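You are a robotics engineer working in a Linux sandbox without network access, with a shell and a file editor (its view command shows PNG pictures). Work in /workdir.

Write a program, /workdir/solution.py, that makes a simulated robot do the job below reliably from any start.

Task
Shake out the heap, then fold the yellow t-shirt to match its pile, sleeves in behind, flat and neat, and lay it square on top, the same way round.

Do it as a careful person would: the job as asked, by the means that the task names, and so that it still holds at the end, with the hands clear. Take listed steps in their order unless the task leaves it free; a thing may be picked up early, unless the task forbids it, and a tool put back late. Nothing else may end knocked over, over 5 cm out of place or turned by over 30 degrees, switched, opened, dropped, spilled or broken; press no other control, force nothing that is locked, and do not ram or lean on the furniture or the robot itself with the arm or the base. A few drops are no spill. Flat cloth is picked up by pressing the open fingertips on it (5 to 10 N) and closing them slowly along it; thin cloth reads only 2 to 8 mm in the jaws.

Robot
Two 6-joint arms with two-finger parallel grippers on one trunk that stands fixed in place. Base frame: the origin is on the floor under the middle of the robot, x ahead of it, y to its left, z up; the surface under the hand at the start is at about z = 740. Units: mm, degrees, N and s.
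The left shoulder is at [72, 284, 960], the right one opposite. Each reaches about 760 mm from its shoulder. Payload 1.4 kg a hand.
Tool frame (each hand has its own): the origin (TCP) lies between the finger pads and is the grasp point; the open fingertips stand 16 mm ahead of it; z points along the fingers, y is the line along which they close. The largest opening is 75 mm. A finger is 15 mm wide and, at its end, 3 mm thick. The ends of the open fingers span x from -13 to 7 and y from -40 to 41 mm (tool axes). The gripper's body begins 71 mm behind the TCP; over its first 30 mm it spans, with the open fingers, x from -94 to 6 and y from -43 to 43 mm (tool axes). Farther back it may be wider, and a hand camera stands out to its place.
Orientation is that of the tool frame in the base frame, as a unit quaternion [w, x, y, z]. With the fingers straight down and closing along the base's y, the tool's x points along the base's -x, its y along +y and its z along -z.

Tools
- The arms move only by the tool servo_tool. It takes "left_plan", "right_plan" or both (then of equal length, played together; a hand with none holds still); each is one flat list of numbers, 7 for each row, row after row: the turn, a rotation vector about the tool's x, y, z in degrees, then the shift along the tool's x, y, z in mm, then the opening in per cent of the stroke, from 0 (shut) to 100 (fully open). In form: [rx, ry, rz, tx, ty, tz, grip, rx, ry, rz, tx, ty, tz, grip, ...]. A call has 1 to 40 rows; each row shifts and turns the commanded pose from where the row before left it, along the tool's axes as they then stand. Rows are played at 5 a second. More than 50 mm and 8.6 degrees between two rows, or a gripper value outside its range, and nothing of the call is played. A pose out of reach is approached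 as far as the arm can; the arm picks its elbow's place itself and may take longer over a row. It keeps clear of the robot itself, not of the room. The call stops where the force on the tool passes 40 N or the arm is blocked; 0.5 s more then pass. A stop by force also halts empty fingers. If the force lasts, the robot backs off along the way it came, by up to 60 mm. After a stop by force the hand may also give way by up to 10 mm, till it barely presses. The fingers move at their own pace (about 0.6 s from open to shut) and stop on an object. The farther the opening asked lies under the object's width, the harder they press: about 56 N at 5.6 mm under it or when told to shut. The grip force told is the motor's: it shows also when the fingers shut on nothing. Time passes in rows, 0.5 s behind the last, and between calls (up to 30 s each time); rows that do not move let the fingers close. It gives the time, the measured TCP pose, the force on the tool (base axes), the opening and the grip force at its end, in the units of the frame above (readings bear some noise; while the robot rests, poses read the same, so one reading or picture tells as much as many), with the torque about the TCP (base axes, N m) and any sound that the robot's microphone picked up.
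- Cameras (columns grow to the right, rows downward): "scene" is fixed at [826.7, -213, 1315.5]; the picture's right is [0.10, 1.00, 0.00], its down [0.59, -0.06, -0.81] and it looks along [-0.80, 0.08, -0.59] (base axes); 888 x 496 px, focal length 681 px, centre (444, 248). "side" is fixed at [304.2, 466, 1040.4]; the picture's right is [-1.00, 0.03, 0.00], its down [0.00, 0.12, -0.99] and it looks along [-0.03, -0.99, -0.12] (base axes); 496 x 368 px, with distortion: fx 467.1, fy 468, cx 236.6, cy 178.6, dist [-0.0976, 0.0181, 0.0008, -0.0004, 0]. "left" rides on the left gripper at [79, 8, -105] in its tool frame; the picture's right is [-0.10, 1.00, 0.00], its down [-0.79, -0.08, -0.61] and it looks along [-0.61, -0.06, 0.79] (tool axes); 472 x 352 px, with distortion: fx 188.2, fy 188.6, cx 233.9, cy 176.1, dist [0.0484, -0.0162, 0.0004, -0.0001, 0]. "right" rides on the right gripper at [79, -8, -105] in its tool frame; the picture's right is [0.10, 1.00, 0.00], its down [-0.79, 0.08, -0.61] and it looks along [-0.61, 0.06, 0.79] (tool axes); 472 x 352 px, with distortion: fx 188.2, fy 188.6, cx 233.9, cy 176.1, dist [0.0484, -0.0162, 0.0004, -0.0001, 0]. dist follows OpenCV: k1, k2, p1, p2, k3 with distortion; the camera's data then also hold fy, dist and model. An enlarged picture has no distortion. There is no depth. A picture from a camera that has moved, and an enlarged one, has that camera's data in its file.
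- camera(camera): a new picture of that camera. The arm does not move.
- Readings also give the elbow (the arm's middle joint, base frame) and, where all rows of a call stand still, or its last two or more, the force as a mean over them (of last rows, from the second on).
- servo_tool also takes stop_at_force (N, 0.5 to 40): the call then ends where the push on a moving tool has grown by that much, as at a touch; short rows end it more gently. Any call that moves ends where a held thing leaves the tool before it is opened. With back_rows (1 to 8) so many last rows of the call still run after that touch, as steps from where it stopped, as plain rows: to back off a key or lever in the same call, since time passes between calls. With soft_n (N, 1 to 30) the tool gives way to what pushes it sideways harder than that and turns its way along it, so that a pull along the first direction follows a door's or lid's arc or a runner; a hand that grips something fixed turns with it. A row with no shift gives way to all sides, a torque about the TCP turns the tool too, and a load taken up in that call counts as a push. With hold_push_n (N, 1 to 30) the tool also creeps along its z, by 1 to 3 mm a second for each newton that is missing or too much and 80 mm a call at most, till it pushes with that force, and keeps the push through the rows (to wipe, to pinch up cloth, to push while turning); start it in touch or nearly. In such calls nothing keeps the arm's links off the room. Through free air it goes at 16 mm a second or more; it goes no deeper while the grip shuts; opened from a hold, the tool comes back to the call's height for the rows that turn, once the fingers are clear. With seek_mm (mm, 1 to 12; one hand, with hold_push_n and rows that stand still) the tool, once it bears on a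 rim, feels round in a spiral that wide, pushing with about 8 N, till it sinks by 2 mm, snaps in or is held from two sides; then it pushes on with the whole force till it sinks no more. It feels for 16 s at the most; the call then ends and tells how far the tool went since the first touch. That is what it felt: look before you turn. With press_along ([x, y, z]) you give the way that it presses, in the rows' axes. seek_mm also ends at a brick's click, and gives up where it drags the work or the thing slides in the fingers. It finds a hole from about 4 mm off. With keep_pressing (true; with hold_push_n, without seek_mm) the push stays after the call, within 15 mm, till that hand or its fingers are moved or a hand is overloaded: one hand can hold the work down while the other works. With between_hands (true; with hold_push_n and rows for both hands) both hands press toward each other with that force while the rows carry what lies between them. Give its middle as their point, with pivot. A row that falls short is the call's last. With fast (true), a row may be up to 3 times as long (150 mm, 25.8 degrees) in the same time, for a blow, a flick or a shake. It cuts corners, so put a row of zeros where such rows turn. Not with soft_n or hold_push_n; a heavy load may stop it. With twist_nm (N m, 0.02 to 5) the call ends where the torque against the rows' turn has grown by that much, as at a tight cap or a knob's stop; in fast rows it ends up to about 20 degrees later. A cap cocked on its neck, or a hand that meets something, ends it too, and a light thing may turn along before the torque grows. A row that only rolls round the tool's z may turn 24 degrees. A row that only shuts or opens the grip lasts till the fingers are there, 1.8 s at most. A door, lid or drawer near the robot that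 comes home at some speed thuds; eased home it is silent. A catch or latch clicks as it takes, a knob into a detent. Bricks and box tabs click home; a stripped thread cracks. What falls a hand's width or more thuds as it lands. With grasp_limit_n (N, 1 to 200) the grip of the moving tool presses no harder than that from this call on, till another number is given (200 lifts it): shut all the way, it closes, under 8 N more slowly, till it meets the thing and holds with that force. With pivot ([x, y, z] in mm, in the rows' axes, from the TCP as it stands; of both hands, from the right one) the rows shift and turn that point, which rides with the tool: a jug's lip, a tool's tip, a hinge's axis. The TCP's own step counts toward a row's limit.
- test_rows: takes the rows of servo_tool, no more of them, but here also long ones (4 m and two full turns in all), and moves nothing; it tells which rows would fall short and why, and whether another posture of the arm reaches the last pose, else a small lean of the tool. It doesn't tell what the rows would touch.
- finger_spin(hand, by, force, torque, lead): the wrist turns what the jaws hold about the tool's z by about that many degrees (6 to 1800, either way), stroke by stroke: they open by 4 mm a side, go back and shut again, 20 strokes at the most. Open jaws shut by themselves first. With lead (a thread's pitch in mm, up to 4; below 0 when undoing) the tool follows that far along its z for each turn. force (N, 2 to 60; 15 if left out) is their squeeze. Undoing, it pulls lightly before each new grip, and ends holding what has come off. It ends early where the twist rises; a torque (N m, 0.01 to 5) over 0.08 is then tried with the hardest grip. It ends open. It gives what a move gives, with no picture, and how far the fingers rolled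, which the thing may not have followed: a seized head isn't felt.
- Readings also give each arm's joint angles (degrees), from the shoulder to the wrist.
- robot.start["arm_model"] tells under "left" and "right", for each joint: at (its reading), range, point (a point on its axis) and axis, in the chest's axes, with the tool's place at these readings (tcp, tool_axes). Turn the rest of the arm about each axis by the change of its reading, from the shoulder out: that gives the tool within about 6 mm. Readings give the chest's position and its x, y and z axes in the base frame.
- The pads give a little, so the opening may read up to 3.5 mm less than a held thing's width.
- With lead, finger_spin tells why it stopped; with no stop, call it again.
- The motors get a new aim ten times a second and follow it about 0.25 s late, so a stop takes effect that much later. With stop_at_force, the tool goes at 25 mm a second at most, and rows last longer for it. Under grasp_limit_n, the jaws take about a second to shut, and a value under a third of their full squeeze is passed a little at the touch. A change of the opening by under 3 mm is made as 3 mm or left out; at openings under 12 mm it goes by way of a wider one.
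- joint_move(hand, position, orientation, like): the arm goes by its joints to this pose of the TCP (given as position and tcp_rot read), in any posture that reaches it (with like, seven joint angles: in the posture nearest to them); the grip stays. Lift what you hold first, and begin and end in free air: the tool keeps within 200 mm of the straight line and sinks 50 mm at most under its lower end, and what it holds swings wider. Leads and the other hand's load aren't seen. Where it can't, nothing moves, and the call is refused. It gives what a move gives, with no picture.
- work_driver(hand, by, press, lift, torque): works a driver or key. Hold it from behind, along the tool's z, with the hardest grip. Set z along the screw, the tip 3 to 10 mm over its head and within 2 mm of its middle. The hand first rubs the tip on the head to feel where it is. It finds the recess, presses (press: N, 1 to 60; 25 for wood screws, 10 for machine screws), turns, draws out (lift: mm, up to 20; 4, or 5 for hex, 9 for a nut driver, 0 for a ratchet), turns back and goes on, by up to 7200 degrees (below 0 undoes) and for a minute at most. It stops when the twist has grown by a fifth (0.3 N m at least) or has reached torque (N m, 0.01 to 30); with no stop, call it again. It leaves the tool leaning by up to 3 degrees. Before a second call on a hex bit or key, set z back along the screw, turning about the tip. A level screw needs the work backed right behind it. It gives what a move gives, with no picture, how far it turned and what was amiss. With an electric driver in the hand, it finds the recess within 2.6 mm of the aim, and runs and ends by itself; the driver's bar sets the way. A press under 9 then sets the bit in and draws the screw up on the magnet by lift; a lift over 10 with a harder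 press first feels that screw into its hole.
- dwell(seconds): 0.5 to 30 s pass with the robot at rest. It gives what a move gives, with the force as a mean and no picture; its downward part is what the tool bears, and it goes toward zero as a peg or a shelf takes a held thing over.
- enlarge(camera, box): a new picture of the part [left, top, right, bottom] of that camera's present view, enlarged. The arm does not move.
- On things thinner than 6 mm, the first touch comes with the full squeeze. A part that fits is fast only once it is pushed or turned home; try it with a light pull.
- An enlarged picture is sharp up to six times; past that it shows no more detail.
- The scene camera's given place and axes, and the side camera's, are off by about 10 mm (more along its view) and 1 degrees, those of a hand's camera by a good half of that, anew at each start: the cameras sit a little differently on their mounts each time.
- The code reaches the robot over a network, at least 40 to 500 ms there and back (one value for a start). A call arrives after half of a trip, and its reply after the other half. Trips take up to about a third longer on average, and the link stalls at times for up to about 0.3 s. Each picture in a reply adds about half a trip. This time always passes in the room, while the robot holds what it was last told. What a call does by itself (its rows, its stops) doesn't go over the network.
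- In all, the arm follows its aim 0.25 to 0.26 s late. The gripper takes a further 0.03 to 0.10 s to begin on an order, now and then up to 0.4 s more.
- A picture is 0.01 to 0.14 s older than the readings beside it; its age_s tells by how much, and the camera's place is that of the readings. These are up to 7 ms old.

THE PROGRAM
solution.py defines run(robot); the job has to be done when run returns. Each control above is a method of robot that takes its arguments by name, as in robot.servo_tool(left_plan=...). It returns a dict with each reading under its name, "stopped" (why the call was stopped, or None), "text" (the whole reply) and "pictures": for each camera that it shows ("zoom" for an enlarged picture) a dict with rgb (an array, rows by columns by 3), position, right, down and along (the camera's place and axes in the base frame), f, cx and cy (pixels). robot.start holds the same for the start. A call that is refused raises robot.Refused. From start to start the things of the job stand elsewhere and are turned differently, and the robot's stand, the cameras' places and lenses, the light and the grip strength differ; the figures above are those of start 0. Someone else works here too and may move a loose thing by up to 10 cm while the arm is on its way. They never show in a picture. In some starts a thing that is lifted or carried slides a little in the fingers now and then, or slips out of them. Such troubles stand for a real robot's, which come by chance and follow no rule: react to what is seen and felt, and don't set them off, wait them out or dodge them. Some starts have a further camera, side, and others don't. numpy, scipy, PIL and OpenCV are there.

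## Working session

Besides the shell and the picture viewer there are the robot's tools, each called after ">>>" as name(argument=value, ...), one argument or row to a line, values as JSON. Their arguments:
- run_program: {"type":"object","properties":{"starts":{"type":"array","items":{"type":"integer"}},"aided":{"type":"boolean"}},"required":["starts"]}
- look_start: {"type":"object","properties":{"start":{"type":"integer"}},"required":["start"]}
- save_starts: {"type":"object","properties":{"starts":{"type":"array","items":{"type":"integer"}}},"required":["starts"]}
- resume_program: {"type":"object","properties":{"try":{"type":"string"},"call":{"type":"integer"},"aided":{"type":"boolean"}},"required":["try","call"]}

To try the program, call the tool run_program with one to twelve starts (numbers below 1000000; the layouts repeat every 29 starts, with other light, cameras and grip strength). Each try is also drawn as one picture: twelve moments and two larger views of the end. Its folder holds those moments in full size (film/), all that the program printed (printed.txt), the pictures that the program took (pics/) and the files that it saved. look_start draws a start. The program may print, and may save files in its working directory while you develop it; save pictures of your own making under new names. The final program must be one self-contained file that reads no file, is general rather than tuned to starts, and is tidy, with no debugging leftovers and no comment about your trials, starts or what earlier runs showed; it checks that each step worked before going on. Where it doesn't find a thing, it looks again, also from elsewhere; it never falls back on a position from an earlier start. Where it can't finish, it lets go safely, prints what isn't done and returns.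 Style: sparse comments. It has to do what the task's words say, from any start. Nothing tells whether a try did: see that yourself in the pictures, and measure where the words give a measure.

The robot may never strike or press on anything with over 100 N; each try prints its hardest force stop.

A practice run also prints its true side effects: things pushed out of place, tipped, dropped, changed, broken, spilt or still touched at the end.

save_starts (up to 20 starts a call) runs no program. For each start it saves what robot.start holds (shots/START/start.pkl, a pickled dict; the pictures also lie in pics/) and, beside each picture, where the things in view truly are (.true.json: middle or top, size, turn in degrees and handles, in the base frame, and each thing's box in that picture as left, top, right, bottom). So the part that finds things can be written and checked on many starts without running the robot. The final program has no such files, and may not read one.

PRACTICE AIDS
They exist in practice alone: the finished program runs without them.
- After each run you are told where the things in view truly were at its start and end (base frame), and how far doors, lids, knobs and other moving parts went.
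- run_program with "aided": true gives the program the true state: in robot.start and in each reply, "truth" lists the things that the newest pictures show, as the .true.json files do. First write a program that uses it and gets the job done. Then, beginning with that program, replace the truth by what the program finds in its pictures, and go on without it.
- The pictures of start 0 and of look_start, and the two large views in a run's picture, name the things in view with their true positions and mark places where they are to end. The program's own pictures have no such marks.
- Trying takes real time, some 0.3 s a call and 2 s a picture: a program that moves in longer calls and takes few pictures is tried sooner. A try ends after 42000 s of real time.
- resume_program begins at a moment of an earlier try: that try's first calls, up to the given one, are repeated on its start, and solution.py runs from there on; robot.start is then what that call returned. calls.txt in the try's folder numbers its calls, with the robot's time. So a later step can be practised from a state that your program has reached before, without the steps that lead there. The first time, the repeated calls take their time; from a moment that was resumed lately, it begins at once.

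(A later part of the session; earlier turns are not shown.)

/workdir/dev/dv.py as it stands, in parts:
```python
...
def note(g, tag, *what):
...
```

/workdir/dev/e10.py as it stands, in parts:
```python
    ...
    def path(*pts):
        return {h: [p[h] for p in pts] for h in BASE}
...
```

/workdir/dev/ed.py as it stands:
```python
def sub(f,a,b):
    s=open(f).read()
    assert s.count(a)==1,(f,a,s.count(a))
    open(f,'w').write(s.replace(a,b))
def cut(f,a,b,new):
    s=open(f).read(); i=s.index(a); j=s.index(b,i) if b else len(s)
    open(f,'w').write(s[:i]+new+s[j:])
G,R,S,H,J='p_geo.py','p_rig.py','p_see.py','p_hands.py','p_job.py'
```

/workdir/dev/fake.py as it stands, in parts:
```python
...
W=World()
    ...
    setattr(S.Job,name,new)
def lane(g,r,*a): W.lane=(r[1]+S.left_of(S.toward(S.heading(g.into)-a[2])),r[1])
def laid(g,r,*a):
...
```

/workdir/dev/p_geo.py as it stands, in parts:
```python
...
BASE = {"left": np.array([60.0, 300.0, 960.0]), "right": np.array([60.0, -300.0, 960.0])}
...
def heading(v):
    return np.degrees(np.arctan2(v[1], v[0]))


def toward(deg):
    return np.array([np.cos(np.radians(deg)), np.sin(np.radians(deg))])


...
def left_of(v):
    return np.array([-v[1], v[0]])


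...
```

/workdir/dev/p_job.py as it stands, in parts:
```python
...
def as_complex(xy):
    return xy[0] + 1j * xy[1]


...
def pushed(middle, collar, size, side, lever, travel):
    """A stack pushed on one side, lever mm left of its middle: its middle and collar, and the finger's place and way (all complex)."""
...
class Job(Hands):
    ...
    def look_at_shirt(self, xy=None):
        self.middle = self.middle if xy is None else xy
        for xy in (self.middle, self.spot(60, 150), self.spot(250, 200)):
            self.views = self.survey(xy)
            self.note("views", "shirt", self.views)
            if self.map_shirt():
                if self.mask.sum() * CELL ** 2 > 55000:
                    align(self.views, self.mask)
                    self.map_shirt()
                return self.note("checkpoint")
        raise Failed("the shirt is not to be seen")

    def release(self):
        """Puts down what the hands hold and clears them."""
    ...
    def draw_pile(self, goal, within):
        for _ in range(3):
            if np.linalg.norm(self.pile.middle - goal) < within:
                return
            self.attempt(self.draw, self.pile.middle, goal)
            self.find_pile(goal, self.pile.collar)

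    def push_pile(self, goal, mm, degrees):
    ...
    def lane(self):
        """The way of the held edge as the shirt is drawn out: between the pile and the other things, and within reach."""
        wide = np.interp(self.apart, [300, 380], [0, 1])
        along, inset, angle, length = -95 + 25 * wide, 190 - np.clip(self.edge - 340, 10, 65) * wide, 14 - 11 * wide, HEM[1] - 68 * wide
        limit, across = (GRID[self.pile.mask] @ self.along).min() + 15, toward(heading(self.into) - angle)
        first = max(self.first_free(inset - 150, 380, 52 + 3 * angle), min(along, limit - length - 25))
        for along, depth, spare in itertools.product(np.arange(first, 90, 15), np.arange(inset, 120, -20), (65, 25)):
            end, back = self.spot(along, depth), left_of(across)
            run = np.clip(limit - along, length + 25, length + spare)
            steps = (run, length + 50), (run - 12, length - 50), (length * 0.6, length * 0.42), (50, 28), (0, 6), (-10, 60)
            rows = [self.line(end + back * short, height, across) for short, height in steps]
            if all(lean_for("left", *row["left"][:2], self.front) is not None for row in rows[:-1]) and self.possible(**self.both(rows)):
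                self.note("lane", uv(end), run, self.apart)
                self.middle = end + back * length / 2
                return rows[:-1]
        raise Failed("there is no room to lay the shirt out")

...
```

```bash
cd /workdir/dev; cat p_see.py; sed -n 1,140p p_geo.py
```

```text
# ---------------------------------------------------------------- seeing

CELL = 2.0
ORIGIN = np.array([-40.0, -880.0])
GRID = ORIGIN + CELL * np.stack(np.meshgrid(np.arange(540), np.arange(560), indexing="ij"), -1)


def chroma(rgb):
    logs = np.log(cv2.GaussianBlur(rgb.astype(np.float32), (0, 0), 0.8) + 4)
    return logs[..., :2] - logs[..., 1:]


def table_colour(views, clear):
    tints = np.vstack([chroma(v.rgb)[clear][::7] for v in views])
    colour = np.median(tints[tints[:, 0] < np.percentile(tints[:, 0], 20)], axis=0)
    for _ in range(4):
        colour = tints[np.linalg.norm(tints - colour, axis=1) < 0.06].mean(0)
    return colour


def classes(view):
    """Per pixel, from 0 to 1: yellow cloth, bare table, red print, blue print."""
    a, b = np.moveaxis(chroma(view.rgb) - view.colour, -1, 0)
    soft = lambda x: np.clip(0.5 + x / 0.08, 0, 1)
    yellow = soft(np.minimum.reduce([a - 0.19, b - 0.05, 0.32 + 0.6 * b - a]))
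    table = soft(np.minimum(0.15 - a, b + 0.12))
    return np.dstack([yellow, table, soft(a - 0.62 - 0.7 * np.maximum(b, 0)), soft(np.minimum(-0.27 - b, 0.45 - a))]).astype(np.float32)


def disc(mm):
    size = 2 * int(mm / CELL) + 1
    return cv2.getStructuringElement(cv2.MORPH_ELLIPSE, (size, size))


def grown(mask, mm):
    return (cv2.dilate if mm > 0 else cv2.erode)(mask.astype(np.uint8), disc(abs(mm))) > 0


def pieces(mask, least=1500.0):
    labels, count = ndimage.label(mask)
    areas = np.bincount(labels.ravel())[1:] * CELL ** 2
    return [labels == k + 1 for k in np.argsort(-areas) if areas[k] >= least]


def sample(field, points):
    cells = np.moveaxis((np.asarray(points, float) - ORIGIN) / CELL, -1, 0)
    return ndimage.map_coordinates(field.astype(np.float32), cells.reshape(2, -1), order=1, mode="nearest").reshape(cells.shape[1:])


def outline(mask):
    contours, _ = cv2.findContours(mask.astype(np.uint8), cv2.RETR_EXTERNAL, cv2.CHAIN_APPROX_NONE)
    return ORIGIN + CELL * max(contours, key=len)[:, 0, ::-1]


def inside(polygon):
    cells = ((np.asarray(polygon) - ORIGIN) / CELL)[:, ::-1]
    return cv2.fillPoly(np.zeros(GRID.shape[:2], np.uint8), [np.round(cells * 8).astype(np.int32)], 1, shift=3) > 0


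class TopView:
    """The views drawn onto a level plane. Cloth is what no good view sees as bare table."""

    def __init__(self, views, height=3.0):
        plane = np.dstack([GRID, np.full(GRID.shape[:2], TABLE + height)]).astype(np.float32)
        layers, steep = [], []
        for v in views:
            u, w = np.moveaxis(v.project(plane).astype(np.float32), -1, 0)
            layers.append(cv2.remap(np.dstack([classes(v), v.rgb]), u, w, cv2.INTER_LINEAR))
            ray = plane - v.p
            span = np.linalg.norm(ray, axis=-1)
            steep.append(cv2.remap(v.clear.astype(np.uint8), u, w, cv2.INTER_NEAREST) * (ray[..., 2] / span) ** 2 * 400 / span)
        layers, steep = np.array(layers), np.array(steep, np.float32)
        weight = (steep / (steep.max(0) + 1e-6)) ** 8
        blend = np.einsum("vij,vijc->ijc", weight, layers) / (weight.sum(0)[..., None] + 1e-6)
        self.quality = steep.max(0)
        self.rgb = blend[..., 4:]
        good = steep > 0.3 * self.quality
        self.table = np.max(layers[..., 1] * good, axis=0) > 0.5
        self.surely_table = np.sum((layers[..., 1] > 0.5) * good, axis=0) > 0.8 * good.sum(0)
        self.yellow, self.red, self.blue = (blend[..., k] > 0.5 for k in (0, 2, 3))
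        body = grown(grown((self.yellow | self.blue | self.red) & ~self.table, -3), 3)
        self.cloth = ndimage.binary_fill_holes(grown(grown(body, 6), -6)) & ~self.table


def patch(view, xy, reach, height):
    """The square of a level plane around xy as a view shows it (1 for cloth, -1 for table, else 0), and its points."""
    points = ORIGIN + CELL * (np.stack(np.mgrid[-reach:reach + 1, -reach:reach + 1], -1) + np.round((xy - ORIGIN) / CELL))
    u, w = np.moveaxis(view.project(np.dstack([points, np.full(points.shape[:2], TABLE + height)])).astype(np.float32), -1, 0)
    kinds = classes(view)
    lit = view.rgb.max(2) > 0.25 * np.percentile(view.rgb, 90)
    return cv2.remap((kinds[..., 0] - kinds[..., 1]) * lit, u, w, cv2.INTER_LINEAR), points


def best_shift(score, cost):
    search = len(score) // 2
    shifts = CELL * np.stack(np.mgrid[-search:search + 1, -search:search + 1], -1)
    best = np.unravel_index(np.argmax(score - (shifts ** 2).sum(-1) * cost), score.shape)
    return shifts[best], score[best]


def misplacement(view, mask, xy, height=3.0):
    """How far the cloth near xy, as a close view shows it, lies from where it was mapped, and how well the two then agree."""
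    seen, points = patch(view, xy, 39, height)
    seen = seen[11:-11, 11:-11]
    shift, score = best_shift(cv2.matchTemplate(2 * sample(mask, points) - 1, seen, cv2.TM_CCORR) / (np.abs(seen).sum() + 50), 1e-4)
    return -shift, score


def align(views, mask):
    """Shifts a row of views so that each shows the edges of the flat cloth where its neighbour does."""
    layers, shifts = [], [np.zeros(2)]
    for v in views:
        seen, points = patch(v, GRID[mask].mean(0), 150, 3)
        layers.append(seen * (np.linalg.norm(points - v.p[:2], axis=-1) < v.p[2] - TABLE))
    near = sample(grown(mask, 24), points)
    for first, second in zip(layers, layers[1:]):
        weight = near * abs(second) * grown(grown(abs(first) > 0.5, 8), -28)
        score = -cv2.matchTemplate(first, second[10:-10, 10:-10], cv2.TM_SQDIFF, mask=weight[10:-10, 10:-10])
        shifts.append(shifts[-1] + best_shift(score, 0.4)[0])
    for v, shift in zip(views, shifts - np.mean(shifts, axis=0)):
        v.p = v.p + np.r_[shift, 0]


def to_rim(mask, xy, way):
    steps = np.arange(0, 100, 1.0)
    return steps[np.r_[sample(mask, xy + np.outer(steps[:-1], way)) < 0.5, True].argmax()]


def from_rim(mask, xy, way, depth):
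    return xy + way * (to_rim(mask, xy, way) - depth)


def extreme(points, direction, depth=23.0):
    """The middle of the cloth that lies farthest along a direction."""
    reach = points @ unit(direction)
    tip = points[reach.argmax()]
    return points[(reach > reach.max() - depth) & (np.linalg.norm(points - tip, axis=1) < 100)].mean(0)


def cap(points, tip, depth):
    """The middle of the cloth that lies nearest to a tip."""
    away = np.linalg.norm(points - tip, axis=1)
    return points[away < away.min() + depth].mean(0)


def tip_pairs(mask, lowest):
    """Pairs of tips of a tangled shirt. Two sleeves, or both ends of the hem, cost least: no armpit or long crease parts them."""
    rim = outline(mask)[::3]
    fill = sample(cv2.filter2D(mask.astype(np.float32), -1, disc(65) / disc(65).sum()), rim) + np.linspace(0, 1e-3, len(rim))
    tips = np.nonzero((fill <= np.where(cdist(rim, rim) < 90, fill, 1).min(1)) & (fill < 0.39))[0]
    for a, b in itertools.permutations(tips, 2):
        arc = (a + np.arange((b - a) % len(rim) + 1)) % len(rim)
        length, outward = np.linalg.norm(rim[a] - rim[b]), left_of(unit(rim[a] - rim[b]))
        hull = cv2.convexHull(np.float32([*rim[arc], *(rim[arc] - 500 * outward)]))
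        notch = max(cv2.pointPolygonTest(hull, tuple(p), True) for p in rim[arc])
        crease = length > 320 and ((rim[arc] - rim[a]) @ outward).max() < 30
        blunt, passed = np.maximum(fill[[a, b]] - 0.31, 0).sum(), np.maximum(0.35 - fill[np.intersect1d(arc[1:-1], tips)], 0).sum()
        if length > 150:
            yield min(notch / 16, 2.5) + 2 * crease + 35 * (blunt + passed) + 3 * max(0, -outward @ lowest) ** 2, rim[[a, b]]


def distances(mask):
    """Signed distance to the mask's edge, positive outside."""
    inner, outer = (cv2.distanceTransform(m.astype(np.uint8), cv2.DIST_L2, 5) for m in (mask, ~mask))
    return CELL * np.where(mask, 0.5 - inner, outer - 0.5)


# Half the outline of a flat t-shirt: across from its middle, and down from beside the neck.
HALF = np.array([(0, 15), (30, 12), (48, 0), (125, 38), (230, 100), (176, 168), (145, 152), (145, 390), (0, 390)], float)
EDGES = ("neck", "neck", "shoulder", "sleeve", "sleeve", "sleeve", "side", "hem")
HEM = HALF[7]
TRACE = [(name, sign, p * [sign, 1]) for sign in (1, -1) for name, a, b in zip(EDGES, HALF, HALF[1:])
         for p in np.linspace(a, b, int(np.linalg.norm(b - a) / 12) + 1, endpoint=False)]
PART, SIDE, POINTS = (np.array(column) for column in zip(*TRACE))


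class Shape:
    """A flat t-shirt's place on the table."""

    def __init__(self, neck, down):
        self.neck, self.down, self.across = np.asarray(neck, float), unit(down), left_of(unit(down))

    def place(self, points):
        return self.neck + np.asarray(points, float) @ [self.across, self.down]

    def local(self, points):
        return (points - self.neck) @ np.transpose([self.across, self.down])

    def misfit(self, points):
        return np.minimum(np.abs(self.off[points]), 20).sum() / max(1, points.sum())

    def area(self):
        return inside(self.place(np.vstack([HALF, HALF[::-1] * [-1, 1]])))


def fit_shirt(mask, axis):
    """The flat t-shirt, lying roughly along that heading, whose outline follows the mask best."""
    field, middle = distances(mask), np.array([0.0, 190.0])
    weight = np.where(PART == "sleeve", 0.5, 1.0)
    centres = GRID[mask].mean(0) + np.mgrid[-72:73:12, -72:73:12].reshape(2, -1).T

    def cost(centres, angle, limit):
        shape = Shape((0, 0), toward(angle))
        off = np.abs(sample(field, centres[:, None] + shape.place(POINTS - middle)))
        return np.minimum(off, limit) @ weight / weight.sum()

    angles = axis + np.r_[-36:37:6, 144:217:6]
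    coarse = np.array([cost(centres, angle, 30) for angle in angles])
    starts = np.argsort(coarse.min(1))[:6]
    best = min((minimize(lambda x: cost(x[None, :2], x[2], 20)[0], x, method="Nelder-Mead",
                         options=dict(initial_simplex=x + np.vstack([np.zeros(3), np.diag([6, 6, 3])]), xatol=0.3, fatol=0.02))
                for x in (np.r_[centres[coarse[k].argmin()], angles[k]] for k in starts)), key=lambda r: r.fun)
    shape = Shape(best.x[:2] - toward(best.x[2]) * middle[1], toward(best.x[2]))
    shape.off, shape.share = sample(field, shape.place(POINTS)), mask.sum() / shape.area().sum()
    shape.error = shape.misfit(SIDE != 0) + 30 * (mask & ~shape.area()).sum() / mask.sum()
    return shape


def refit(shape, mask, sides):
    """The shape followed by its neck, its hem and the sides that still lie open."""
    field, points = distances(mask), POINTS[(abs(POINTS[:, 0]) < 66) | np.isin(SIDE, sides)]
    weight = np.where(points[:, 1] < 20, 4, 1)
    moved = lambda x: Shape(shape.neck + x[:2], toward(heading(shape.down) + x[2]))
    best = minimize(lambda x: np.minimum(np.abs(sample(field, moved(x).place(points))), 20) @ weight / weight.sum(), np.zeros(3), method="Nelder-Mead",
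                    options=dict(initial_simplex=np.vstack([np.zeros(3), np.diag([8, 8, 3])]), xatol=0.3, fatol=0.02))
    return moved(best.x)


def front_edge(surface):
    """The table's edge that faces the robot, as a unit normal into the table and its distance."""
    rim = outline(surface)
    best = 0
    for angle in np.arange(-80, 80, 0.5):
        into = toward(angle)
        facing = rim[(sample(surface, rim + 25 * into) > 0.5) & (sample(surface, rim - 25 * into) < 0.5)]
        counts = np.convolve(np.histogram(facing @ into, np.arange(150, 600, 2))[0], np.ones(4), "same")
        if counts.max() > best:
            best, points = counts.max(), facing[np.abs(facing @ into - 150 - 2 * counts.argmax()) < 6]
    normal = np.linalg.svd(points - points.mean(0), full_matrices=False)[2][1]
    normal *= np.sign(normal @ points[0])
    return np.r_[normal, np.mean(points @ normal)]


class Box:
    """A folded shirt's outline: its middle, the way its collar points, its width and its length."""

    def __init__(self, mask, collar):
        rim = outline(mask)
        angle = cv2.minAreaRect(rim.astype(np.float32))[2]
        self.collar = toward(heading(collar) + wrap(angle - heading(collar), 90))
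        self.across = left_of(self.collar)
        low, high = np.percentile(rim @ np.transpose([self.across, self.collar]), [6, 94], axis=0)
        self.middle = (low + high) / 2 @ [self.across, self.collar]
        self.size = high - low
        self.fill = mask.sum() * CELL ** 2 / np.prod(self.size)

    def place(self, across, along):
        return self.middle + across * self.across + along * self.collar

    def moved(self, middle, turn):
        box = copy.copy(self)
        box.middle, box.collar = middle, toward(heading(self.collar) + turn)
        box.across = left_of(box.collar)
        return box

    def turn_to(self, other):
        return wrap(heading(other.collar) - heading(self.collar))

    def between(self, other, k):
        return self.moved(self.middle + k * (other.middle - self.middle), k * self.turn_to(other))


def nearest(masks, xy):
    if not masks:
        raise Failed("no yellow cloth is to be seen")
    return min(masks, key=lambda m: np.linalg.norm(GRID[m].mean(0) - xy))


def measure(views, near, height, collar=None):
    """The outline of a flat stack of cloth: what covers both the table and the plane of its top."""
    low, top = TopView(views, 0.2 * height), TopView(views, 0.8 * height)
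    mask = nearest(pieces(grown(grown(low.cloth & top.cloth, -8), 8), 12000), near)
    red, blue = (GRID[layer & mask] for layer in (top.red, top.blue))
    if collar is None:
        if min(len(red), len(blue)) < 20:
            raise Failed("the print on the pile is not to be seen")
        collar = left_of(np.linalg.svd(blue - blue.mean(0), full_matrices=False)[2][0])
        collar *= np.sign(collar @ (red.mean(0) - blue.mean(0)))
    box = Box(mask, collar)
    box.mask, box.red, box.hidden = mask, red, GRID[grown(mask, 8) & (top.quality == 0)]
    return box
import copy
import itertools
import re
from collections import namedtuple
from contextlib import suppress

import cv2
import numpy as np
from scipy import ndimage
from scipy.optimize import least_squares, minimize
from scipy.spatial.distance import cdist
from scipy.spatial.transform import Rotation

TABLE = 740.0
X, Y, UP = np.eye(3)
BASE = {"left": np.array([60.0, 300.0, 960.0]), "right": np.array([60.0, -300.0, 960.0])}
UPPER, FORE, ELBOW_KINK = 264.0, 252.2, 13.76
LINKS = np.array([[0, 0, UPPER], [-60.0, 0, 245.0], [0, 0, 74.0]])
# A hand's position is the point between its fingertips; all offsets are in tool axes.
TCP_TO_TIP = np.array([-3.0, 0.0, 16.0])
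WRIST_TO_TIP = np.array([41.0, 0.0, 182.4])
FINGERTIPS = np.array([[7.3, -40.0, 0.0], [7.3, 40.0, 0.0]])


class Failed(Exception):
    pass


class Stopped(Failed):
    pass


class OutOfReach(Failed):
    pass


# ---------------------------------------------------------------- geometry

def unit(v):
    v = np.asarray(v, float)
    return v / (np.linalg.norm(v) + 1e-12)


def rot(axis, deg):
    if np.ndim(deg):
        return turned(np.outer(deg, unit(axis)))
    return cv2.Rodrigues(unit(axis) * np.radians(deg))[0]


def rotvec(R):
    return np.degrees(Rotation.from_matrix(R).as_rotvec())


def turned(deg):
    return Rotation.from_rotvec(np.radians(deg)).as_matrix()


def heading(v):
    return np.degrees(np.arctan2(v[1], v[0]))


def toward(deg):
    return np.array([np.cos(np.radians(deg)), np.sin(np.radians(deg))])


def wrap(deg, period=360.0):
    return (deg + period / 2) % period - period / 2


def left_of(v):
    return np.array([-v[1], v[0]])


def at(xy, height=0.0):
    return np.array([xy[0], xy[1], TABLE + height])


def radial(hand, p):
    return heading(np.asarray(p[:2]) - BASE[hand][:2])


def axes_of(hand, p, stance):
    """Tool axes for a stance: (lean outward from straight down, lean sideways, roll)."""
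    lean, side, roll = stance
    return rot(UP, radial(hand, p)) @ rot(Y, 180 - lean) @ rot(X, -side) @ rot(UP, roll)


def stance_of(hand, p, R):
    M = rot(UP, -radial(hand, p)) @ R
    lean = np.degrees(np.arctan2(M[0, 2], -M[2, 2]))
    return np.array([lean, np.degrees(np.arcsin(np.clip(M[1, 2], -1, 1))), np.degrees(np.arctan2(M[1, 0], M[1, 1]))])


def forward(hand, q):
    R = rot(UP, q[0])
    p = BASE[hand] + R @ [20.0, 0, 0]
    for angle, link in zip(q[1:4], LINKS):
        R = R @ rot(Y, angle)
        p = p + R @ link
    R = R @ rot(X, -q[4]) @ rot(UP, q[5])
    return p + R @ WRIST_TO_TIP, R


def inverse(hand, p, R):
    """Joint angles for a pose (or many), and by how many mm the arm could still stretch."""
    wx, wy, wz = (p - R @ WRIST_TO_TIP - BASE[hand]).T
    base = np.arctan2(wy, wx)
    x, y, up = np.moveaxis(R, (-2, -1), (0, 1))
    out, across = x * np.cos(base) + y * np.sin(base), y * np.cos(base) - x * np.sin(base)
    pitch = np.arctan2(out[2], up[2]) % (2 * np.pi)
    r = np.hypot(wx, wy) - 20 - 74 * np.sin(pitch)
    h = wz - 74 * np.cos(pitch)
    d = np.hypot(r, h)
    bend = np.arccos(np.clip((d * d - UPPER ** 2 - FORE ** 2) / (2 * UPPER * FORE), -1, 1))
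    shoulder = np.arctan2(r, h) - np.arctan2(FORE * np.sin(bend), UPPER + FORE * np.cos(bend))
    elbow = bend + np.radians(ELBOW_KINK)
    unrolled = out * np.cos(pitch) - up * np.sin(pitch)
    wrist = pitch - shoulder - elbow, np.arcsin(np.clip(across[2], -1, 1)), np.arctan2(-unrolled[1], unrolled[0])
    return np.degrees([base, shoulder, elbow, *wrist]), UPPER + FORE - d


def slack(hand, p, R):
    """Margin to the nearest limit of reach or of a joint; negative when out of reach."""
    q, spare = inverse(hand, p, R)
    return np.min([0.7 * spare, 118 - q[1], q[1] + 55, 155 - q[2], 88 - abs(q[3]), 88 - abs(q[4]), 116 - abs(q[5])], axis=0)


# ---------------------------------------------------------------- cameras

def orthonormal(M):
    u, _, vt = np.linalg.svd(M)
    return u @ vt


def nominal_mount(hand):
    s = 1.0 if hand == "left" else -1.0
    axes = np.array([[-0.0995 * s, 0.995, 0.0], [-0.787, -0.079 * s, -0.612], [-0.609, -0.061 * s, 0.791]])
    return np.array([82.0, 7.5 * s, -121.0]), orthonormal(axes.T)
```

```bash
cd /workdir/dev; mkdir -p old/c16; cp p_*.py dv.py fake.py old/c16/; python3 - <<'E'
from ed import *
sub('fake.py',"def lane(g,r,*a): W.lane=(r[1]+S.left_of(S.toward(S.heading(g.into)-a[2])),r[1])","def lane(g,r,*a): W.lane=[(r[k]['left'][0]+r[k]['right'][0])[:2]/2 for k in (0,-1)]")
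sub(J,"52 + 3 * angle","94")
sub(J,"""        self.note("checkpoint")
        self.push_pile(self.home, 22, 14)""","""        self.note("checkpoint")
        if not self.stacked and (self.pile.middle - self.home.middle) @ self.along > 25:
            self.draw_pile(self.home.middle, 25)
        self.push_pile(self.home, 22, 14)""")
E
cat pushes.py; python3 pushes.py '06[46]_start*' | cut -c1-220 | head -80
```

```text
import re,glob,sys,numpy as np
np.set_printoptions(precision=0,suppress=True)
num=lambda s,k:np.array(re.findall(r'\[([^\]]*)\]',s)[k].split(),float)
for g in sys.argv[1:]:
  for d in sorted(glob.glob('/workdir/runs/'+g)):
    L=open(d+'/log.txt').read().split('\n')
    F=[i for i,l in enumerate(L) if l.startswith('== find')]
    tr=lambda i:np.array(re.findall(r'\((\d+), (\d+), (\d+)\)',L[i]),float)
    seen=lambda i:np.r_[num(L[i+1],0),float(L[i+1].split('theta')[1].split()[0])]
    S=[i for i,l in enumerate(L) if l.startswith('    held at [')]
    if not S or not len(tr(F[0])): continue
    home=tr(F[0]); bias=seen(F[0])-home.mean(0)
    print(d[14:],'home',home.mean(0),'END off',np.linalg.norm((tr(F[-1])-home)[:,:2],axis=1),(tr(F[-1])-home)[:,2],(tr(F[-1])-home).mean(0)[:2])
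    for i in range(S[-1],len(L)):
        if L[i].startswith('    push '):
            a=max(f for f in F if f<i); b=min(f for f in F if f>i)
            pred=np.r_[num(L[i],1),float(L[i].split()[-1])%360]
            print('    ',num(L[i],0),'pred move',pred-seen(a),'true move',(tr(b)-tr(a)).mean(0),'seen err',seen(a)-tr(a).mean(0)-bias,seen(b)-tr(b).mean(0)-bias)
064_start11 home [504. 553.  98.] END off [167. 162.] [73. 72.] [-152.  -64.]
     [  1. -45.  75.] pred move [ 50.  55. -33.] true move [0. 0. 0.] seen err [-12. -16.   4.] [ 36.   0. -44.]
     [ 1. 27. 90.] pred move [68. 57. 24.] true move [36. 22.  7.] seen err [ 36.   0. -44.] [ 42.  -0. -52.]
     [ 1. 45. 60.] pred move [43. 41. 26.] true move [20. 12.  4.] seen err [ 42.  -0. -52.] [ 36.  -6. -66.]
     [  0. -45.  75.] pred move [ 13.  72. -33.] true move [0. 0. 0.] seen err [ 36.  -6. -66.] [ 34.  -1. -70.]
     [  0. -45.  75.] pred move [ 16.  72. -32.] true move [0. 0. 0.] seen err [ 30.  -5. -68.] [ 34.   0. -70.]
     [  0. -45.  75.] pred move [ 15.  73. -32.] true move [0. 0. 0.] seen err [ 30.  -5. -68.] [ 32.  -6. -70.]
064_start12 home [456. 506.  90.] END off [125. 142.] [0. 0.] [-128.  -39.]
     [ 1. 45. 75.] pred move [68. 30. 33.] true move [2. 0. 0.] seen err [-6. -4.  0.] [36. 19. 22.]
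     [  1. -18. 135.] pred move [133.  19. -23.] true move [23.  6. -2.] seen err [18. 11. 20.] [34. 13. 20.]
064_start13 home [449. 630. 100.] END off [225. 214.] [66. 65.] [-148. -162.]
     [  1.  -9. 120.] pred move [ 45. 111. -11.] true move [0. 0. 0.] seen err [10.  4. -0.] [ 56.  18. -50.]
     [ 1.  0. 75.] pred move [19. 73.  0.] true move [0. 0. 0.] seen err [14.  6. -0.] [52. 14. 38.]
     [  1.  -9. 120.] pred move [ 43. 112. -10.] true move [0. 0. 0.] seen err [14.  4. -0.] [ 56.  18. -50.]
     [  1.  -9. 120.] pred move [ 44. 112. -10.] true move [0. 0. 0.] seen err [14.  4. -0.] [ 58.  16. -52.]
     [ 1.  0. 75.] pred move [19. 72. -0.] true move [0. 0. 0.] seen err [14.  6.  0.] [20.  2.  0.]
     [ 1.  0. 75.] pred move [19. 73. -0.] true move [0. 0. 0.] seen err [10.  4.  0.] [18.  2. -0.]
064_start14 home [488. 554.  84.] END off [5. 6.] [ 1. -1.] [-4.  4.]
     [  1. -36. 210.] pred move [178.  82. -73.] true move [180.  87. -74.] seen err [8. 4. 2.] [18.  4.  3.]
064_start17 home [470. 539. 118.] END off [138. 125.] [47. 47.] [-94. -92.]
     [ 2.  0. 75.] pred move [ 73. -19.   0.] true move [ 72. -19.  -2.] seen err [ 2.  0. -2.] [11.  3.  0.]
     [  1. -36. 120.] pred move [ 80.  87. -42.] true move [0. 0. 0.] seen err [11.  3.  0.] [11.  0.  0.]
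     [  1. -36. 135.] pred move [ 93.  92. -47.] true move [0. 0. 0.] seen err [9. 2. 0.] [13. -1.  1.]
     [  1. -36. 135.] pred move [ 93.  92. -47.] true move [0. 0. 0.] seen err [9. 3. 0.] [10. -1.  0.]
     [  1. -36. 135.] pred move [ 93.  93. -47.] true move [0. 0. 0.] seen err [8. 2. 0.] [9. 0. 0.]
     [  1. -36. 135.] pred move [ 93.  93. -47.] true move [0. 0. 0.] seen err [8. 2. 0.] [11. -2.  0.]
064_start19 home [380. 693.  74.] END off [36. 31.] [13. 12.] [32. -8.]
     [  1. -54.  90.] pred move [ 75.  45. -47.] true move [ 82.  35. -48.] seen err [ 7. 17. -1.] [23. 17.  0.]
     [  0. -54.  30.] pred move [  0.  30. -16.] true move [ -1.  38. -15.] seen err [23. 17.  0.] [26.  9.  4.]
     [ 0. -9. 90.] pred move [ 1. 90. -7.] true move [-16.  88.  15.] seen err [26.  9.  4.] [27. 18.  4.]
     [  1. -54.  30.] pred move [ 30.   2. -15.] true move [ 46.   4. -21.] seen err [27. 18.  4.] [18.  2. -8.]
064_start26 home [474. 626.  84.] END off [27. 28.] [-5. -6.] [-16. -22.]
     [  1. -27.  90.] pred move [ 51.  74. -24.] true move [ 16.  27. -13.] seen err [16. 16.  2.] [24. 19. -0.]
     [  1. -18.  45.] pred move [28. 35. -8.] true move [ 36.  38. -15.] seen err [22. 19.  2.] [26. 22.  2.]
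     [  1. -54.  90.] pred move [ 85.  18. -47.] true move [ 94.  24. -56.] seen err [26. 22.  2.] [28.  0.  4.]
064_start28 home [490. 511.  94.] END off [148. 142.] [58. 59.] [-132.  -62.]
     [  2. -36.  75.] pred move [ 73. -16. -27.] true move [ 62. -14. -22.] seen err [-9. -6. 12.] [-4.  6. 12.]
     [  1. -54. 150.] pred move [125.  60. -78.] true move [0. 0. 0.] seen err [-4.  6. 12.] [ -2.   2. -76.]
     [  0. -27.  90.] pred move [ 46.  77. -24.] true move [0. 0. 0.] seen err [ -2.   4. -76.] [  0.  -2. -76.]
     [  0. -27.  90.] pred move [ 46.  76. -24.] true move [0. 0. 0.] seen err [ -2.   4. -76.] [  2.  -2. -76.]
     [ 0. -9. 75.] pred move [28. 70. -7.] true move [0. 0. 0.] seen err [ -0.   4. -78.] [ -2.   0. -74.]
     [  0. -27.  90.] pred move [ 46.  77. -24.] true move [0. 0. 0.] seen err [ -4.   4. -76.] [  2.  -2. -78.]
064_start5 home [458. 602.  90.] END off [41. 13.] [-9. -6.] [-12. -24.]
     [  2. -36.  60.] pred move [ 52. -28. -20.] true move [0. 0. 0.] seen err [-8. 16.  2.] [-4. 16.  4.]
     [  2. -36.  60.] pred move [ 53. -29. -21.] true move [ 50. -36. -28.] seen err [-6. 15.  2.] [ 2. 24.  4.]
     [  1. -54.  90.] pred move [ 82.  30. -47.] true move [0. 0. 0.] seen err [ 2. 24.  4.] [ 4. 23.  4.]
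     [  1. -54.  90.] pred move [ 83.  29. -47.] true move [ 75.  30. -55.] seen err [ 2. 24.  4.] [14. 14.  2.]
064_start7 home [478. 630. 118.] END off [13. 13.] [-1. -2.] [  0. -13.]
     [  1. -27. 135.] pred move [ 85. 102. -35.] true move [ 90.  96. -48.] seen err [10.  8. -1.] [20. 10.  2.]
     [ 1.  0. 90.] pred move [80. 42.  0.] true move [92. 51.  1.] seen err [20. 10.  2.] [22. 13.  2.]
066_start1 home [486. 616.  97.] END off [52. 52.] [-10. -11.] [ -0. -52.]
     [  1. -36. 105.] pred move [ 53.  89. -37.] true move [ 50.  45. -46.] seen err [-10.  -4.   8.] [-4. 20.  7.]
     [ 1. 18. 60.] pred move [43. 42. 11.] true move [52. 33. -2.] seen err [-4. 20.  7.] [-2. 22.  8.]
     [  1. -27.  90.] pred move [ 84.  29. -24.] true move [ 72.  12. -33.] seen err [-2. 22.  8.] [8. 7. 6.]
066_start11 home [504. 553.  98.] END off [9. 8.] [-6. -7.] [ 6. -6.]
     [  1. -36. 105.] pred move [ 73.  73. -36.] true move [ 67.  56. -46.] seen err [-10. -22.   0.] [ 3. -7.  1.]
     [  1.  -9. 135.] pred move [129.  39. -12.] true move [138.  32. -22.] seen err [ 3. -7.  1.] [10. -2.  4.]
066_start12 home [456. 506.  90.] END off [11.  9.] [-10. -11.] [ 3. 10.]
     [  2. -27.  30.] pred move [ 27. -12.  -8.] true move [ 22. -10.  -6.] seen err [-4. -6.  6.] [-3. -4.  7.]
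     [  1. -45. 165.] pred move [138.  68. -72.] true move [137.  64. -72.] seen err [-3. -4.  7.] [ 2. -2. -0.]
066_start17 home [470. 539. 118.] END off [5. 4.] [-6. -7.] [-4. -1.]
     [ 2.  9. 75.] pred move [ 74. -14.   7.] true move [ 78. -12.   5.] seen err [ 2. -4. -6.] [ 4. -5. -4.]
     [  1. -45. 120.] pred move [ 78.  86. -52.] true move [ 78.  82. -63.] seen err [ 4. -5. -4.] [12.  4. -4.]
066_start28 home [490. 511.  94.] END off [23. 29.] [ 4. 13.] [  8. -24.]
     [ 2.  0. 90.] pred move [ 87. -23.  -0.] true move [ 71. -19.   1.] seen err [-16.   4.   2.] [-13.   2.   2.]
     [  1. -54. 150.] pred move [123.  65. -78.] true move [117.  43. -62.] seen err [-13.   2.   2.] [ 4. 20.  6.]
066_start4 home [478. 586.  58.] END off [13. 14.] [10.  9.] [-8. 10.]
     [  1. -54. 150.] pred move [129.  49. -78.] true move [103.  16. -79.] seen err [-4.  4.  8.] [6. 2. 6.]
     [  0. -18. 120.] pred move [ 52. 108. -21.] true move [ 49. 114.  -4.] seen err [6. 2. 6.] [6. 1. 6.]
066_start5 home [458. 602.  90.] END off [15. 13.] [7. 5.] [14.  1.]
     [  2. -27.  90.] pred move [ 84. -31. -23.] true move [ 72. -28. -28.] seen err [-2. 14.  0.] [ 4. 20.  2.]
     [ 2.  0. 45.] pred move [ 38. -23.   0.] true move [ 29. -22.  -4.] seen err [ 4. 20.  2.] [ 6. 22.  2.]
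     [  1. -54.  75.] pred move [ 66.  33. -39.] true move [ 64.  28. -46.] seen err [ 6. 22.  2.] [17.  6.  4.]
```

```bash
cd /workdir/runs; for s in 1 4 11 28; do echo "--- $s"; awk '/held at \[/{f=1} f' 066_start$s/log.txt | grep -E "push |behind|pushed|!!|box" | cut -c1-150; done
```

```text
--- 1
    box [297. 466.] theta 173 [175. 189.] fill 0.92
    push [  1 -36 105] [350. 555.] 136.35
behind   #526 t=869.6 r uv [243. 356. 749.] err [-4. -2.  2.] F [-1. -0.  1.] open 0.0 st [ 32. -24. -90.]
pushed   #527 t=877.1 r uv [261. 516. 745.] err [-6. -1.  1.] F [-1. -0.  1.] open 0.0 st [ 38.  -7. -90.]
    box [353. 535.] theta 126 [175. 188.] fill 0.93
    push [ 1 18 60] [396. 577.] 136.52
behind   #534 t=888.9 r uv [271. 451. 747.] err [-1. -1.  0.] F [-0. -0.  1.] open 0.0 st [ 38.  -5. -90.]
pushed   #535 t=893.5 r uv [346. 499. 746.] err [-3. -2.  1.] F [-2. -2.  0.] open 0.0 st [ 45.  -7. -90.]
    box [407. 569.] theta 125 [177. 190.] fill 0.93
    push [  1 -27  90] [491. 598.] 101.34
behind   #542 t=904.8 r uv [297. 525. 752.] err [-1. -0.  5.] F [-1. -1. -0.] open 0.0 st [44. -2. 90.]
pushed   #543 t=910.9 r uv [397. 609. 747.] err [-2.  2.  5.] F [-1. -2.  1.] open 0.0 st [55.  2. 90.]
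    box [488. 566.] theta 91 [181. 199.] fill 0.91
--- 4
    box [306. 466.] theta 158 [186. 185.] fill 0.94
    push [  1 -54 150] [435. 515.] 79.92
behind   #371 t=585.5 r uv [209. 377. 747.] err [-4. -2. -0.] F [-1. -1.  2.] open 0.0 st [ 32. -19.  90.]
pushed   #372 t=597.4 r uv [359. 587. 749.] err [-2.  1.  3.] F [0. 0. 0.] open 0.0 st [50.  7. 90.]
    box [419. 480.] theta 77 [185. 200.] fill 0.92
    push [  0 -18 120] [471. 588.] 56.4
behind   #379 t=608.5 r uv [370. 356. 749.] err [-2. -1.  2.] F [-1.  0.  0.] open 0.0 st [ 44. -18. -90.]
pushed   #380 t=615.7 r uv [401. 508. 746.] err [ 1. -3.  2.] F [-1. -1.  1.] open 0.0 st [ 50.  -6. -90.]
    box [467. 594.] theta 72 [188. 206.] fill 0.91
--- 11
    box [294. 437.] theta 159 [201. 189.] fill 0.93
    push [  1 -36 105] [367. 510.] 122.7
behind   #349 t=498.6 r uv [218. 339. 747.] err [-1. -1.  1.] F [-1.  0.  1.] open 0.0 st [ 32. -21. -90.]
pushed   #350 t=506.2 r uv [268. 490. 744.] err [-3. -1. -1.] F [-1. -0.  2.] open 0.0 st [ 37.  -2. -90.]
    box [374. 508.] theta 114 [195. 184.] fill 0.94
    push [  1  -9 135] [503. 547.] 102.22
behind   #357 t=516.3 r uv [262. 472. 750.] err [0. 3. 3.] F [-2. -0.  0.] open 0.0 st [38.  1. 90.]
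pushed   #358 t=523.2 r uv [409. 536. 743.] err [-2.  3.  0.] F [-2. -1.  2.] open 0.0 st [52.  2. 90.]
    box [518. 545.] theta 94 [193. 189.] fill 0.95
--- 28
    box [287. 461.] theta 165 [174. 195.] fill 0.94
    push [ 2  0 90] [374. 438.] 164.98
behind   #368 t=569.5 r uv [158. 495. 747.] err [-3. -0. -0.] F [-0. -0.  0.] open 0.0 st [32. 19. 90.]
pushed   #369 t=575.1 r uv [270. 464. 746.] err [-5. -1. -0.] F [-1. -0.  1.] open 0.0 st [36. 17. 90.]
    box [361. 441.] theta 165 [173. 192.] fill 0.94
    push [  1 -54 150] [484. 506.] 87.19
behind   #376 t=586.3 r uv [279. 343. 747.] err [-1.  0.  0.] F [-1. -0.  1.] open 0.0 st [ 34. -23. -90.]
pushed   #377 t=598.1 r uv [396. 563. 747.] err [-2. -1.  2.] F [-1. -0.  0.] open 0.0 st [ 52.   4. -90.]
    box [495. 501.] theta 108 [213. 186.] fill 0.94
```

```bash
cd /workdir/dev; cat ld.py | head -30; cat > t_push.py <<'E'
import re,glob,sys,numpy as np,pickle
from ld import *
num=lambda s,k:np.array(re.findall(r'\[([^\]]*)\]',s)[k].split(),float)
TT=lambda u,v:np.array([(u+v)/2**.5,(u-v)/2**.5])
def data():
  out=[]
  for d in sorted(glob.glob('/workdir/runs/06[456]_start*')):
    L=open(d+'/log.txt').read().split('\n')
    F=[i for i,l in enumerate(L) if l.startswith('== find') and 'box' in L[i+1]]
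    tr=lambda i:np.array(re.findall(r'\((\d+), (\d+), (\d+)\)',L[i]),float)
    seen=lambda i:np.r_[num(L[i+1],0),float(L[i+1].split('theta')[1].split()[0])]
    S=[i for i,l in enumerate(L) if l.startswith('    held at [')] or [1e9]
    if not F or not len(tr(F[0])): continue
    size=num(L[F[0]+1],1)
    for i in range(len(L)):
        if L[i].startswith('    push ') and 'pushed' in L[i+2] and any(f>i for f in F):
            a=max(f for f in F if f<i); b=min(f for f in F if f>i)
            if not len(tr(a)) or np.abs(seen(a)-tr(a).mean(0)).max()>35: continue
            out.append(dict(run=d[14:],stacked=i>S[-1],push=num(L[i],0),seen=seen(a),a=tr(a).mean(0),b=tr(b).mean(0),size=size))
  return out
def cx(p): return as_complex(TT(*p[:2])),as_complex(toward(45-p[2]))
def sim(m,c,path,size,gy,mu):
    pts=np.concatenate([np.linspace(a,b,max(2,int(abs(b-a)/2)),endpoint=False) for a,b in zip(path,path[1:])])
    half=np.array([size[1],size[0]])/2
    for f0,f in zip(pts,pts[1:]):
        l=(f-m)/c; d=half-np.abs([l.real,l.imag])
        if d.min()<=0: continue
        k=d.argmin(); n=-(np.sign(l.real) if k==0 else 1j*np.sign(l.imag)); r=l/n; v=(f-f0)/c/n
        v=complex(d[k],v.imag)
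        M=np.eye(2)+np.outer([-r.imag,r.real],[-r.imag,r.real])/gy**2
        F=np.linalg.solve(M,[v.real,v.imag])
        if abs(F[1])>mu*F[0]:
            F=np.array([1,mu*np.sign(F[1])]); F=F*v.real/(M@F)[0]
        m=m+complex(*F)*n*c; c=c*np.exp(1j*(r.real*F[1]-r.imag*F[0])/gy**2)
    return m,c
def path_of(seen,size,push):
    _,_,f,w=pushed(*seen,size,int(push[0]),push[1],np.linspace(0,push[2],8))
    return np.r_[f[0]-38*w[0],f]
if __name__=='__main__':
    D=data(); print(len(D))
    from scipy.optimize import least_squares
    def res(x,D):
        o=[]
        for d in D:
            m,c=sim(*cx(d['a']),path_of(cx(d['seen']),d['size'],d['push']),np.array([162,192])+x[2],x[0],x[1]); M,C=cx(d['b'])
            o.append([(m-M).real,(m-M).imag,np.angle(c/C,deg=True)*1.5])
        return np.array(o)
    for st in (0,1):
        E=[d for d in D if d['stacked']==st]
        r=least_squares(lambda x:res(x,E).ravel(),[72,.6,10],diff_step=.03,loss='soft_l1',f_scale=8,max_nfev=12)
        print(st,len(E),np.round(r.x,2).tolist(),res(r.x,E).std(0))
        if st:
            for d,e in zip(E,res(r.x,E)): print(d['run'],d['push'],e.round(),(d['seen']-d['a']).round())
E
time python3 t_push.py
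```

```text
import pickle,glob,os,sys
import numpy as np, cv2
from vis import sheet
src=''.join(open('/workdir/dev/'+f).read() for f in ('p_geo.py','p_rig.py','p_see.py','p_hands.py','p_job.py') if os.path.exists('/workdir/dev/'+f))
exec(compile(src,'lib','exec'))
np.set_printoptions(precision=1,suppress=True,linewidth=200)
def tab(u,v,z=740): return np.array([(u+v)/2**.5,(u-v)/2**.5,z])
def uv(p):
    p=np.array(p,float); return np.r_[(p[0]+p[1])/2**.5,(p[0]-p[1])/2**.5,p[2:]]
def load(f):
    d=pickle.load(open(f,'rb'))
    cal={}
    for h,c in d['cal'].items():
        cal[h]=Calibration(h); cal[h].__dict__.update(c)
        if 'gripper' in c: cal[h].clear=ndimage.binary_erosion(~c['gripper'],iterations=4)
    V=[]
    old=cal['right'].x[12]>.2 and 'gripper' in d['cal']['right']
    if old:
        X=pickle.load(open('/workdir/dev/newcal.pkl','rb'))[int(f.split('start')[1].split('/')[0])]
        for h in cal: cal[h].x=X[h]
    for x in d['views']:
        v=View.__new__(View); v.__dict__.update(x); V.append(v)
        if old: cal[v.hand].correct(v)
        if not hasattr(v,'clear'):
            v.clear=cal[v.hand].clear
    for v in V:
        if getattr(v,'colour',None) is None: v.colour=table_colour([w for w in V if w.hand==v.hand],v.clear) if not any(getattr(w,'colour',None) is not None and w.hand==v.hand for w in V) else [w.colour for w in V if getattr(w,'colour',None) is not None and w.hand==v.hand][0]
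    d['views']=V; d['cal']=cal
    return d
def tmosaic(views,u0=-250,u1=620,v0=280,v1=980,s=1.5,z=743):
36
0 20 [82.25, 0.06, 11.54] [ 9.2  7.9 11.4]
1 16 [61.33, 108.13, 21.31] [ 7.3  8.3 14.9]
066_start1 [  1. -36. 105.] [ 10. -12. -10.] [-15.  -8.   6.]
066_start1 [ 1. 18. 60.] [ 6. -2. -9.] [-10.  16.   5.]
066_start1 [  1. -27.  90.] [ 1. -0.  0.] [-7. 16.  6.]
066_start11 [  1. -36. 105.] [ -5.  -1. -23.] [-12. -22.   0.]
066_start11 [  1.  -9. 135.] [  2. -21. -26.] [ 2. -7.  0.]
066_start12 [  2. -27.  30.] [ 6.  3. -0.] [ -8. -18.   7.]
066_start12 [  1. -45. 165.] [-14.   4.  -8.] [ -8. -17.   8.]
066_start17 [ 2.  9. 75.] [ 2. -4. -8.] [-0. -8. -4.]
066_start17 [  1. -45. 120.] [  4.   0. -20.] [  1. -10.  -3.]
066_start28 [ 2.  0. 90.] [ 2. -7. -3.] [-22.  -2.   2.]
066_start28 [  1. -54. 150.] [-18.  -9.  29.] [-20.  -4.   0.]
066_start4 [  1. -54. 150.] [  7. -13.  10.] [-12.   2.   7.]
066_start4 [  0. -18. 120.] [-5. 12. 28.] [-2. -1.  5.]
066_start5 [  2. -27.  90.] [ 4.  9. -7.] [-4.  0.  0.]
066_start5 [ 2.  0. 45.] [ 3.  7. -4.] [2. 6. 2.]
066_start5 [  1. -54.  75.] [ 3. -1. -2.] [4. 9. 2.]
real	0m1.689s
user	0m1.774s
sys	0m0.063s
```

```bash
cd /workdir/dev; cat > t_push2.py <<'E'
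from t_push import *
for d in sorted(data(),key=lambda d:(d['stacked'],d['push'][0],d['push'][1])):
    m,c=cx(d['seen']); s,l,t=d['push']; M,C,f,w=pushed(m,c,d['size'],int(s),l,t); w0=pushed(m,c,d['size'],int(s),l,t/2)
    (a,ca),(b,cb)=cx(d['a']),cx(d['b']); e=((b-a)-(M-m))/w0[3]
    turn=np.angle(cb/ca)
    print(int(d['stacked']),d['run'][-7:],d['push'],'lever_eff %4.0f'%(-turn*77**2/t),'fwd %4.0f left %4.0f'%(e.real,e.imag),'askew %4.0f'%np.angle(w0[3]/(w0[2]-as_complex(BASE['right'])),deg=True))
E
python3 t_push2.py
```

```text
0 start12 [ 0. 36. 30.] lever_eff   45 fwd   -1 left   -2 askew  -84
0 _start4 [ 0. 45. 75.] lever_eff   34 fwd    1 left   -3 askew  -58
0 _start2 [ 1. -9. 75.] lever_eff   -8 fwd   -4 left   -7 askew   35
0 start21 [  1.   0. 105.] lever_eff    3 fwd   -8 left  -12 askew   39
0 _start4 [ 1. 36. 30.] lever_eff   29 fwd   -2 left   -0 askew  -38
0 _start1 [  1.  54. 135.] lever_eff   47 fwd   11 left   14 askew  -21
0 start11 [  1.  54. 135.] lever_eff   49 fwd   11 left   21 askew  -29
0 start12 [  1.  54. 135.] lever_eff   46 fwd   26 left   19 askew  -31
0 start17 [  1.  54. 120.] lever_eff   49 fwd   13 left   18 askew  -41
0 start28 [  1.  54. 135.] lever_eff   49 fwd   17 left   20 askew  -26
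0 _start4 [  1.  54. 135.] lever_eff   50 fwd    2 left   19 askew   -2
0 _start5 [  1.  54. 135.] lever_eff   48 fwd   10 left   15 askew  -12
0 _start1 [ 2. 45. 45.] lever_eff   17 fwd  -15 left   -6 askew   41
0 _start4 [ 2. 45. 30.] lever_eff    2 fwd  -12 left   -7 askew   50
0 _start1 [ 2. 54. 30.] lever_eff   12 fwd  -15 left   -0 askew   34
0 start28 [ 2. 54. 30.] lever_eff   17 fwd  -12 left    1 askew   37
0 _start5 [ 2. 54. 60.] lever_eff   27 fwd  -19 left   -6 askew   41
0 _start5 [ 2. 54. 30.] lever_eff    5 fwd  -20 left   -1 askew   32
0 _start5 [ 2. 54. 30.] lever_eff    3 fwd  -21 left   -1 askew   31
0 _start5 [ 2. 54. 30.] lever_eff    2 fwd  -19 left   -1 askew   30
1 _start4 [  0. -18. 120.] lever_eff   -3 fwd    5 left   -6 askew  -47
1 start28 [  1. -54. 150.] lever_eff  -43 fwd  -17 left   14 askew  -10
1 _start4 [  1. -54. 150.] lever_eff  -54 fwd  -39 left   15 askew    3
1 _start5 [  1. -54.  75.] lever_eff  -64 fwd   -4 left    4 askew   -1
1 start12 [  1. -45. 165.] lever_eff  -45 fwd   -4 left    3 askew   -6
1 start17 [  1. -45. 120.] lever_eff  -54 fwd   -3 left    2 askew  -33
1 _start1 [  1. -36. 105.] lever_eff  -45 fwd  -40 left   16 askew  -40
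1 start11 [  1. -36. 105.] lever_eff  -45 fwd  -17 left    6 askew  -27
1 _start1 [  1. -27.  90.] lever_eff  -38 fwd  -18 left   11 askew    8
1 start11 [  1.  -9. 135.] lever_eff  -17 fwd    6 left    9 askew    8
1 _start1 [ 1. 18. 60.] lever_eff   -3 fwd    1 left   12 askew  -16
1 start12 [  2. -27.  30.] lever_eff  -19 fwd   -6 left    0 askew   52
1 _start5 [  2. -27.  90.] lever_eff  -32 fwd  -12 left    0 askew   61
1 start28 [ 2.  0. 90.] lever_eff    1 fwd  -17 left   -0 askew   44
1 _start5 [ 2.  0. 45.] lever_eff   -9 fwd   -8 left    4 askew   71
1 start17 [ 2.  9. 75.] lever_eff    7 fwd    4 left   -3 askew   38
```

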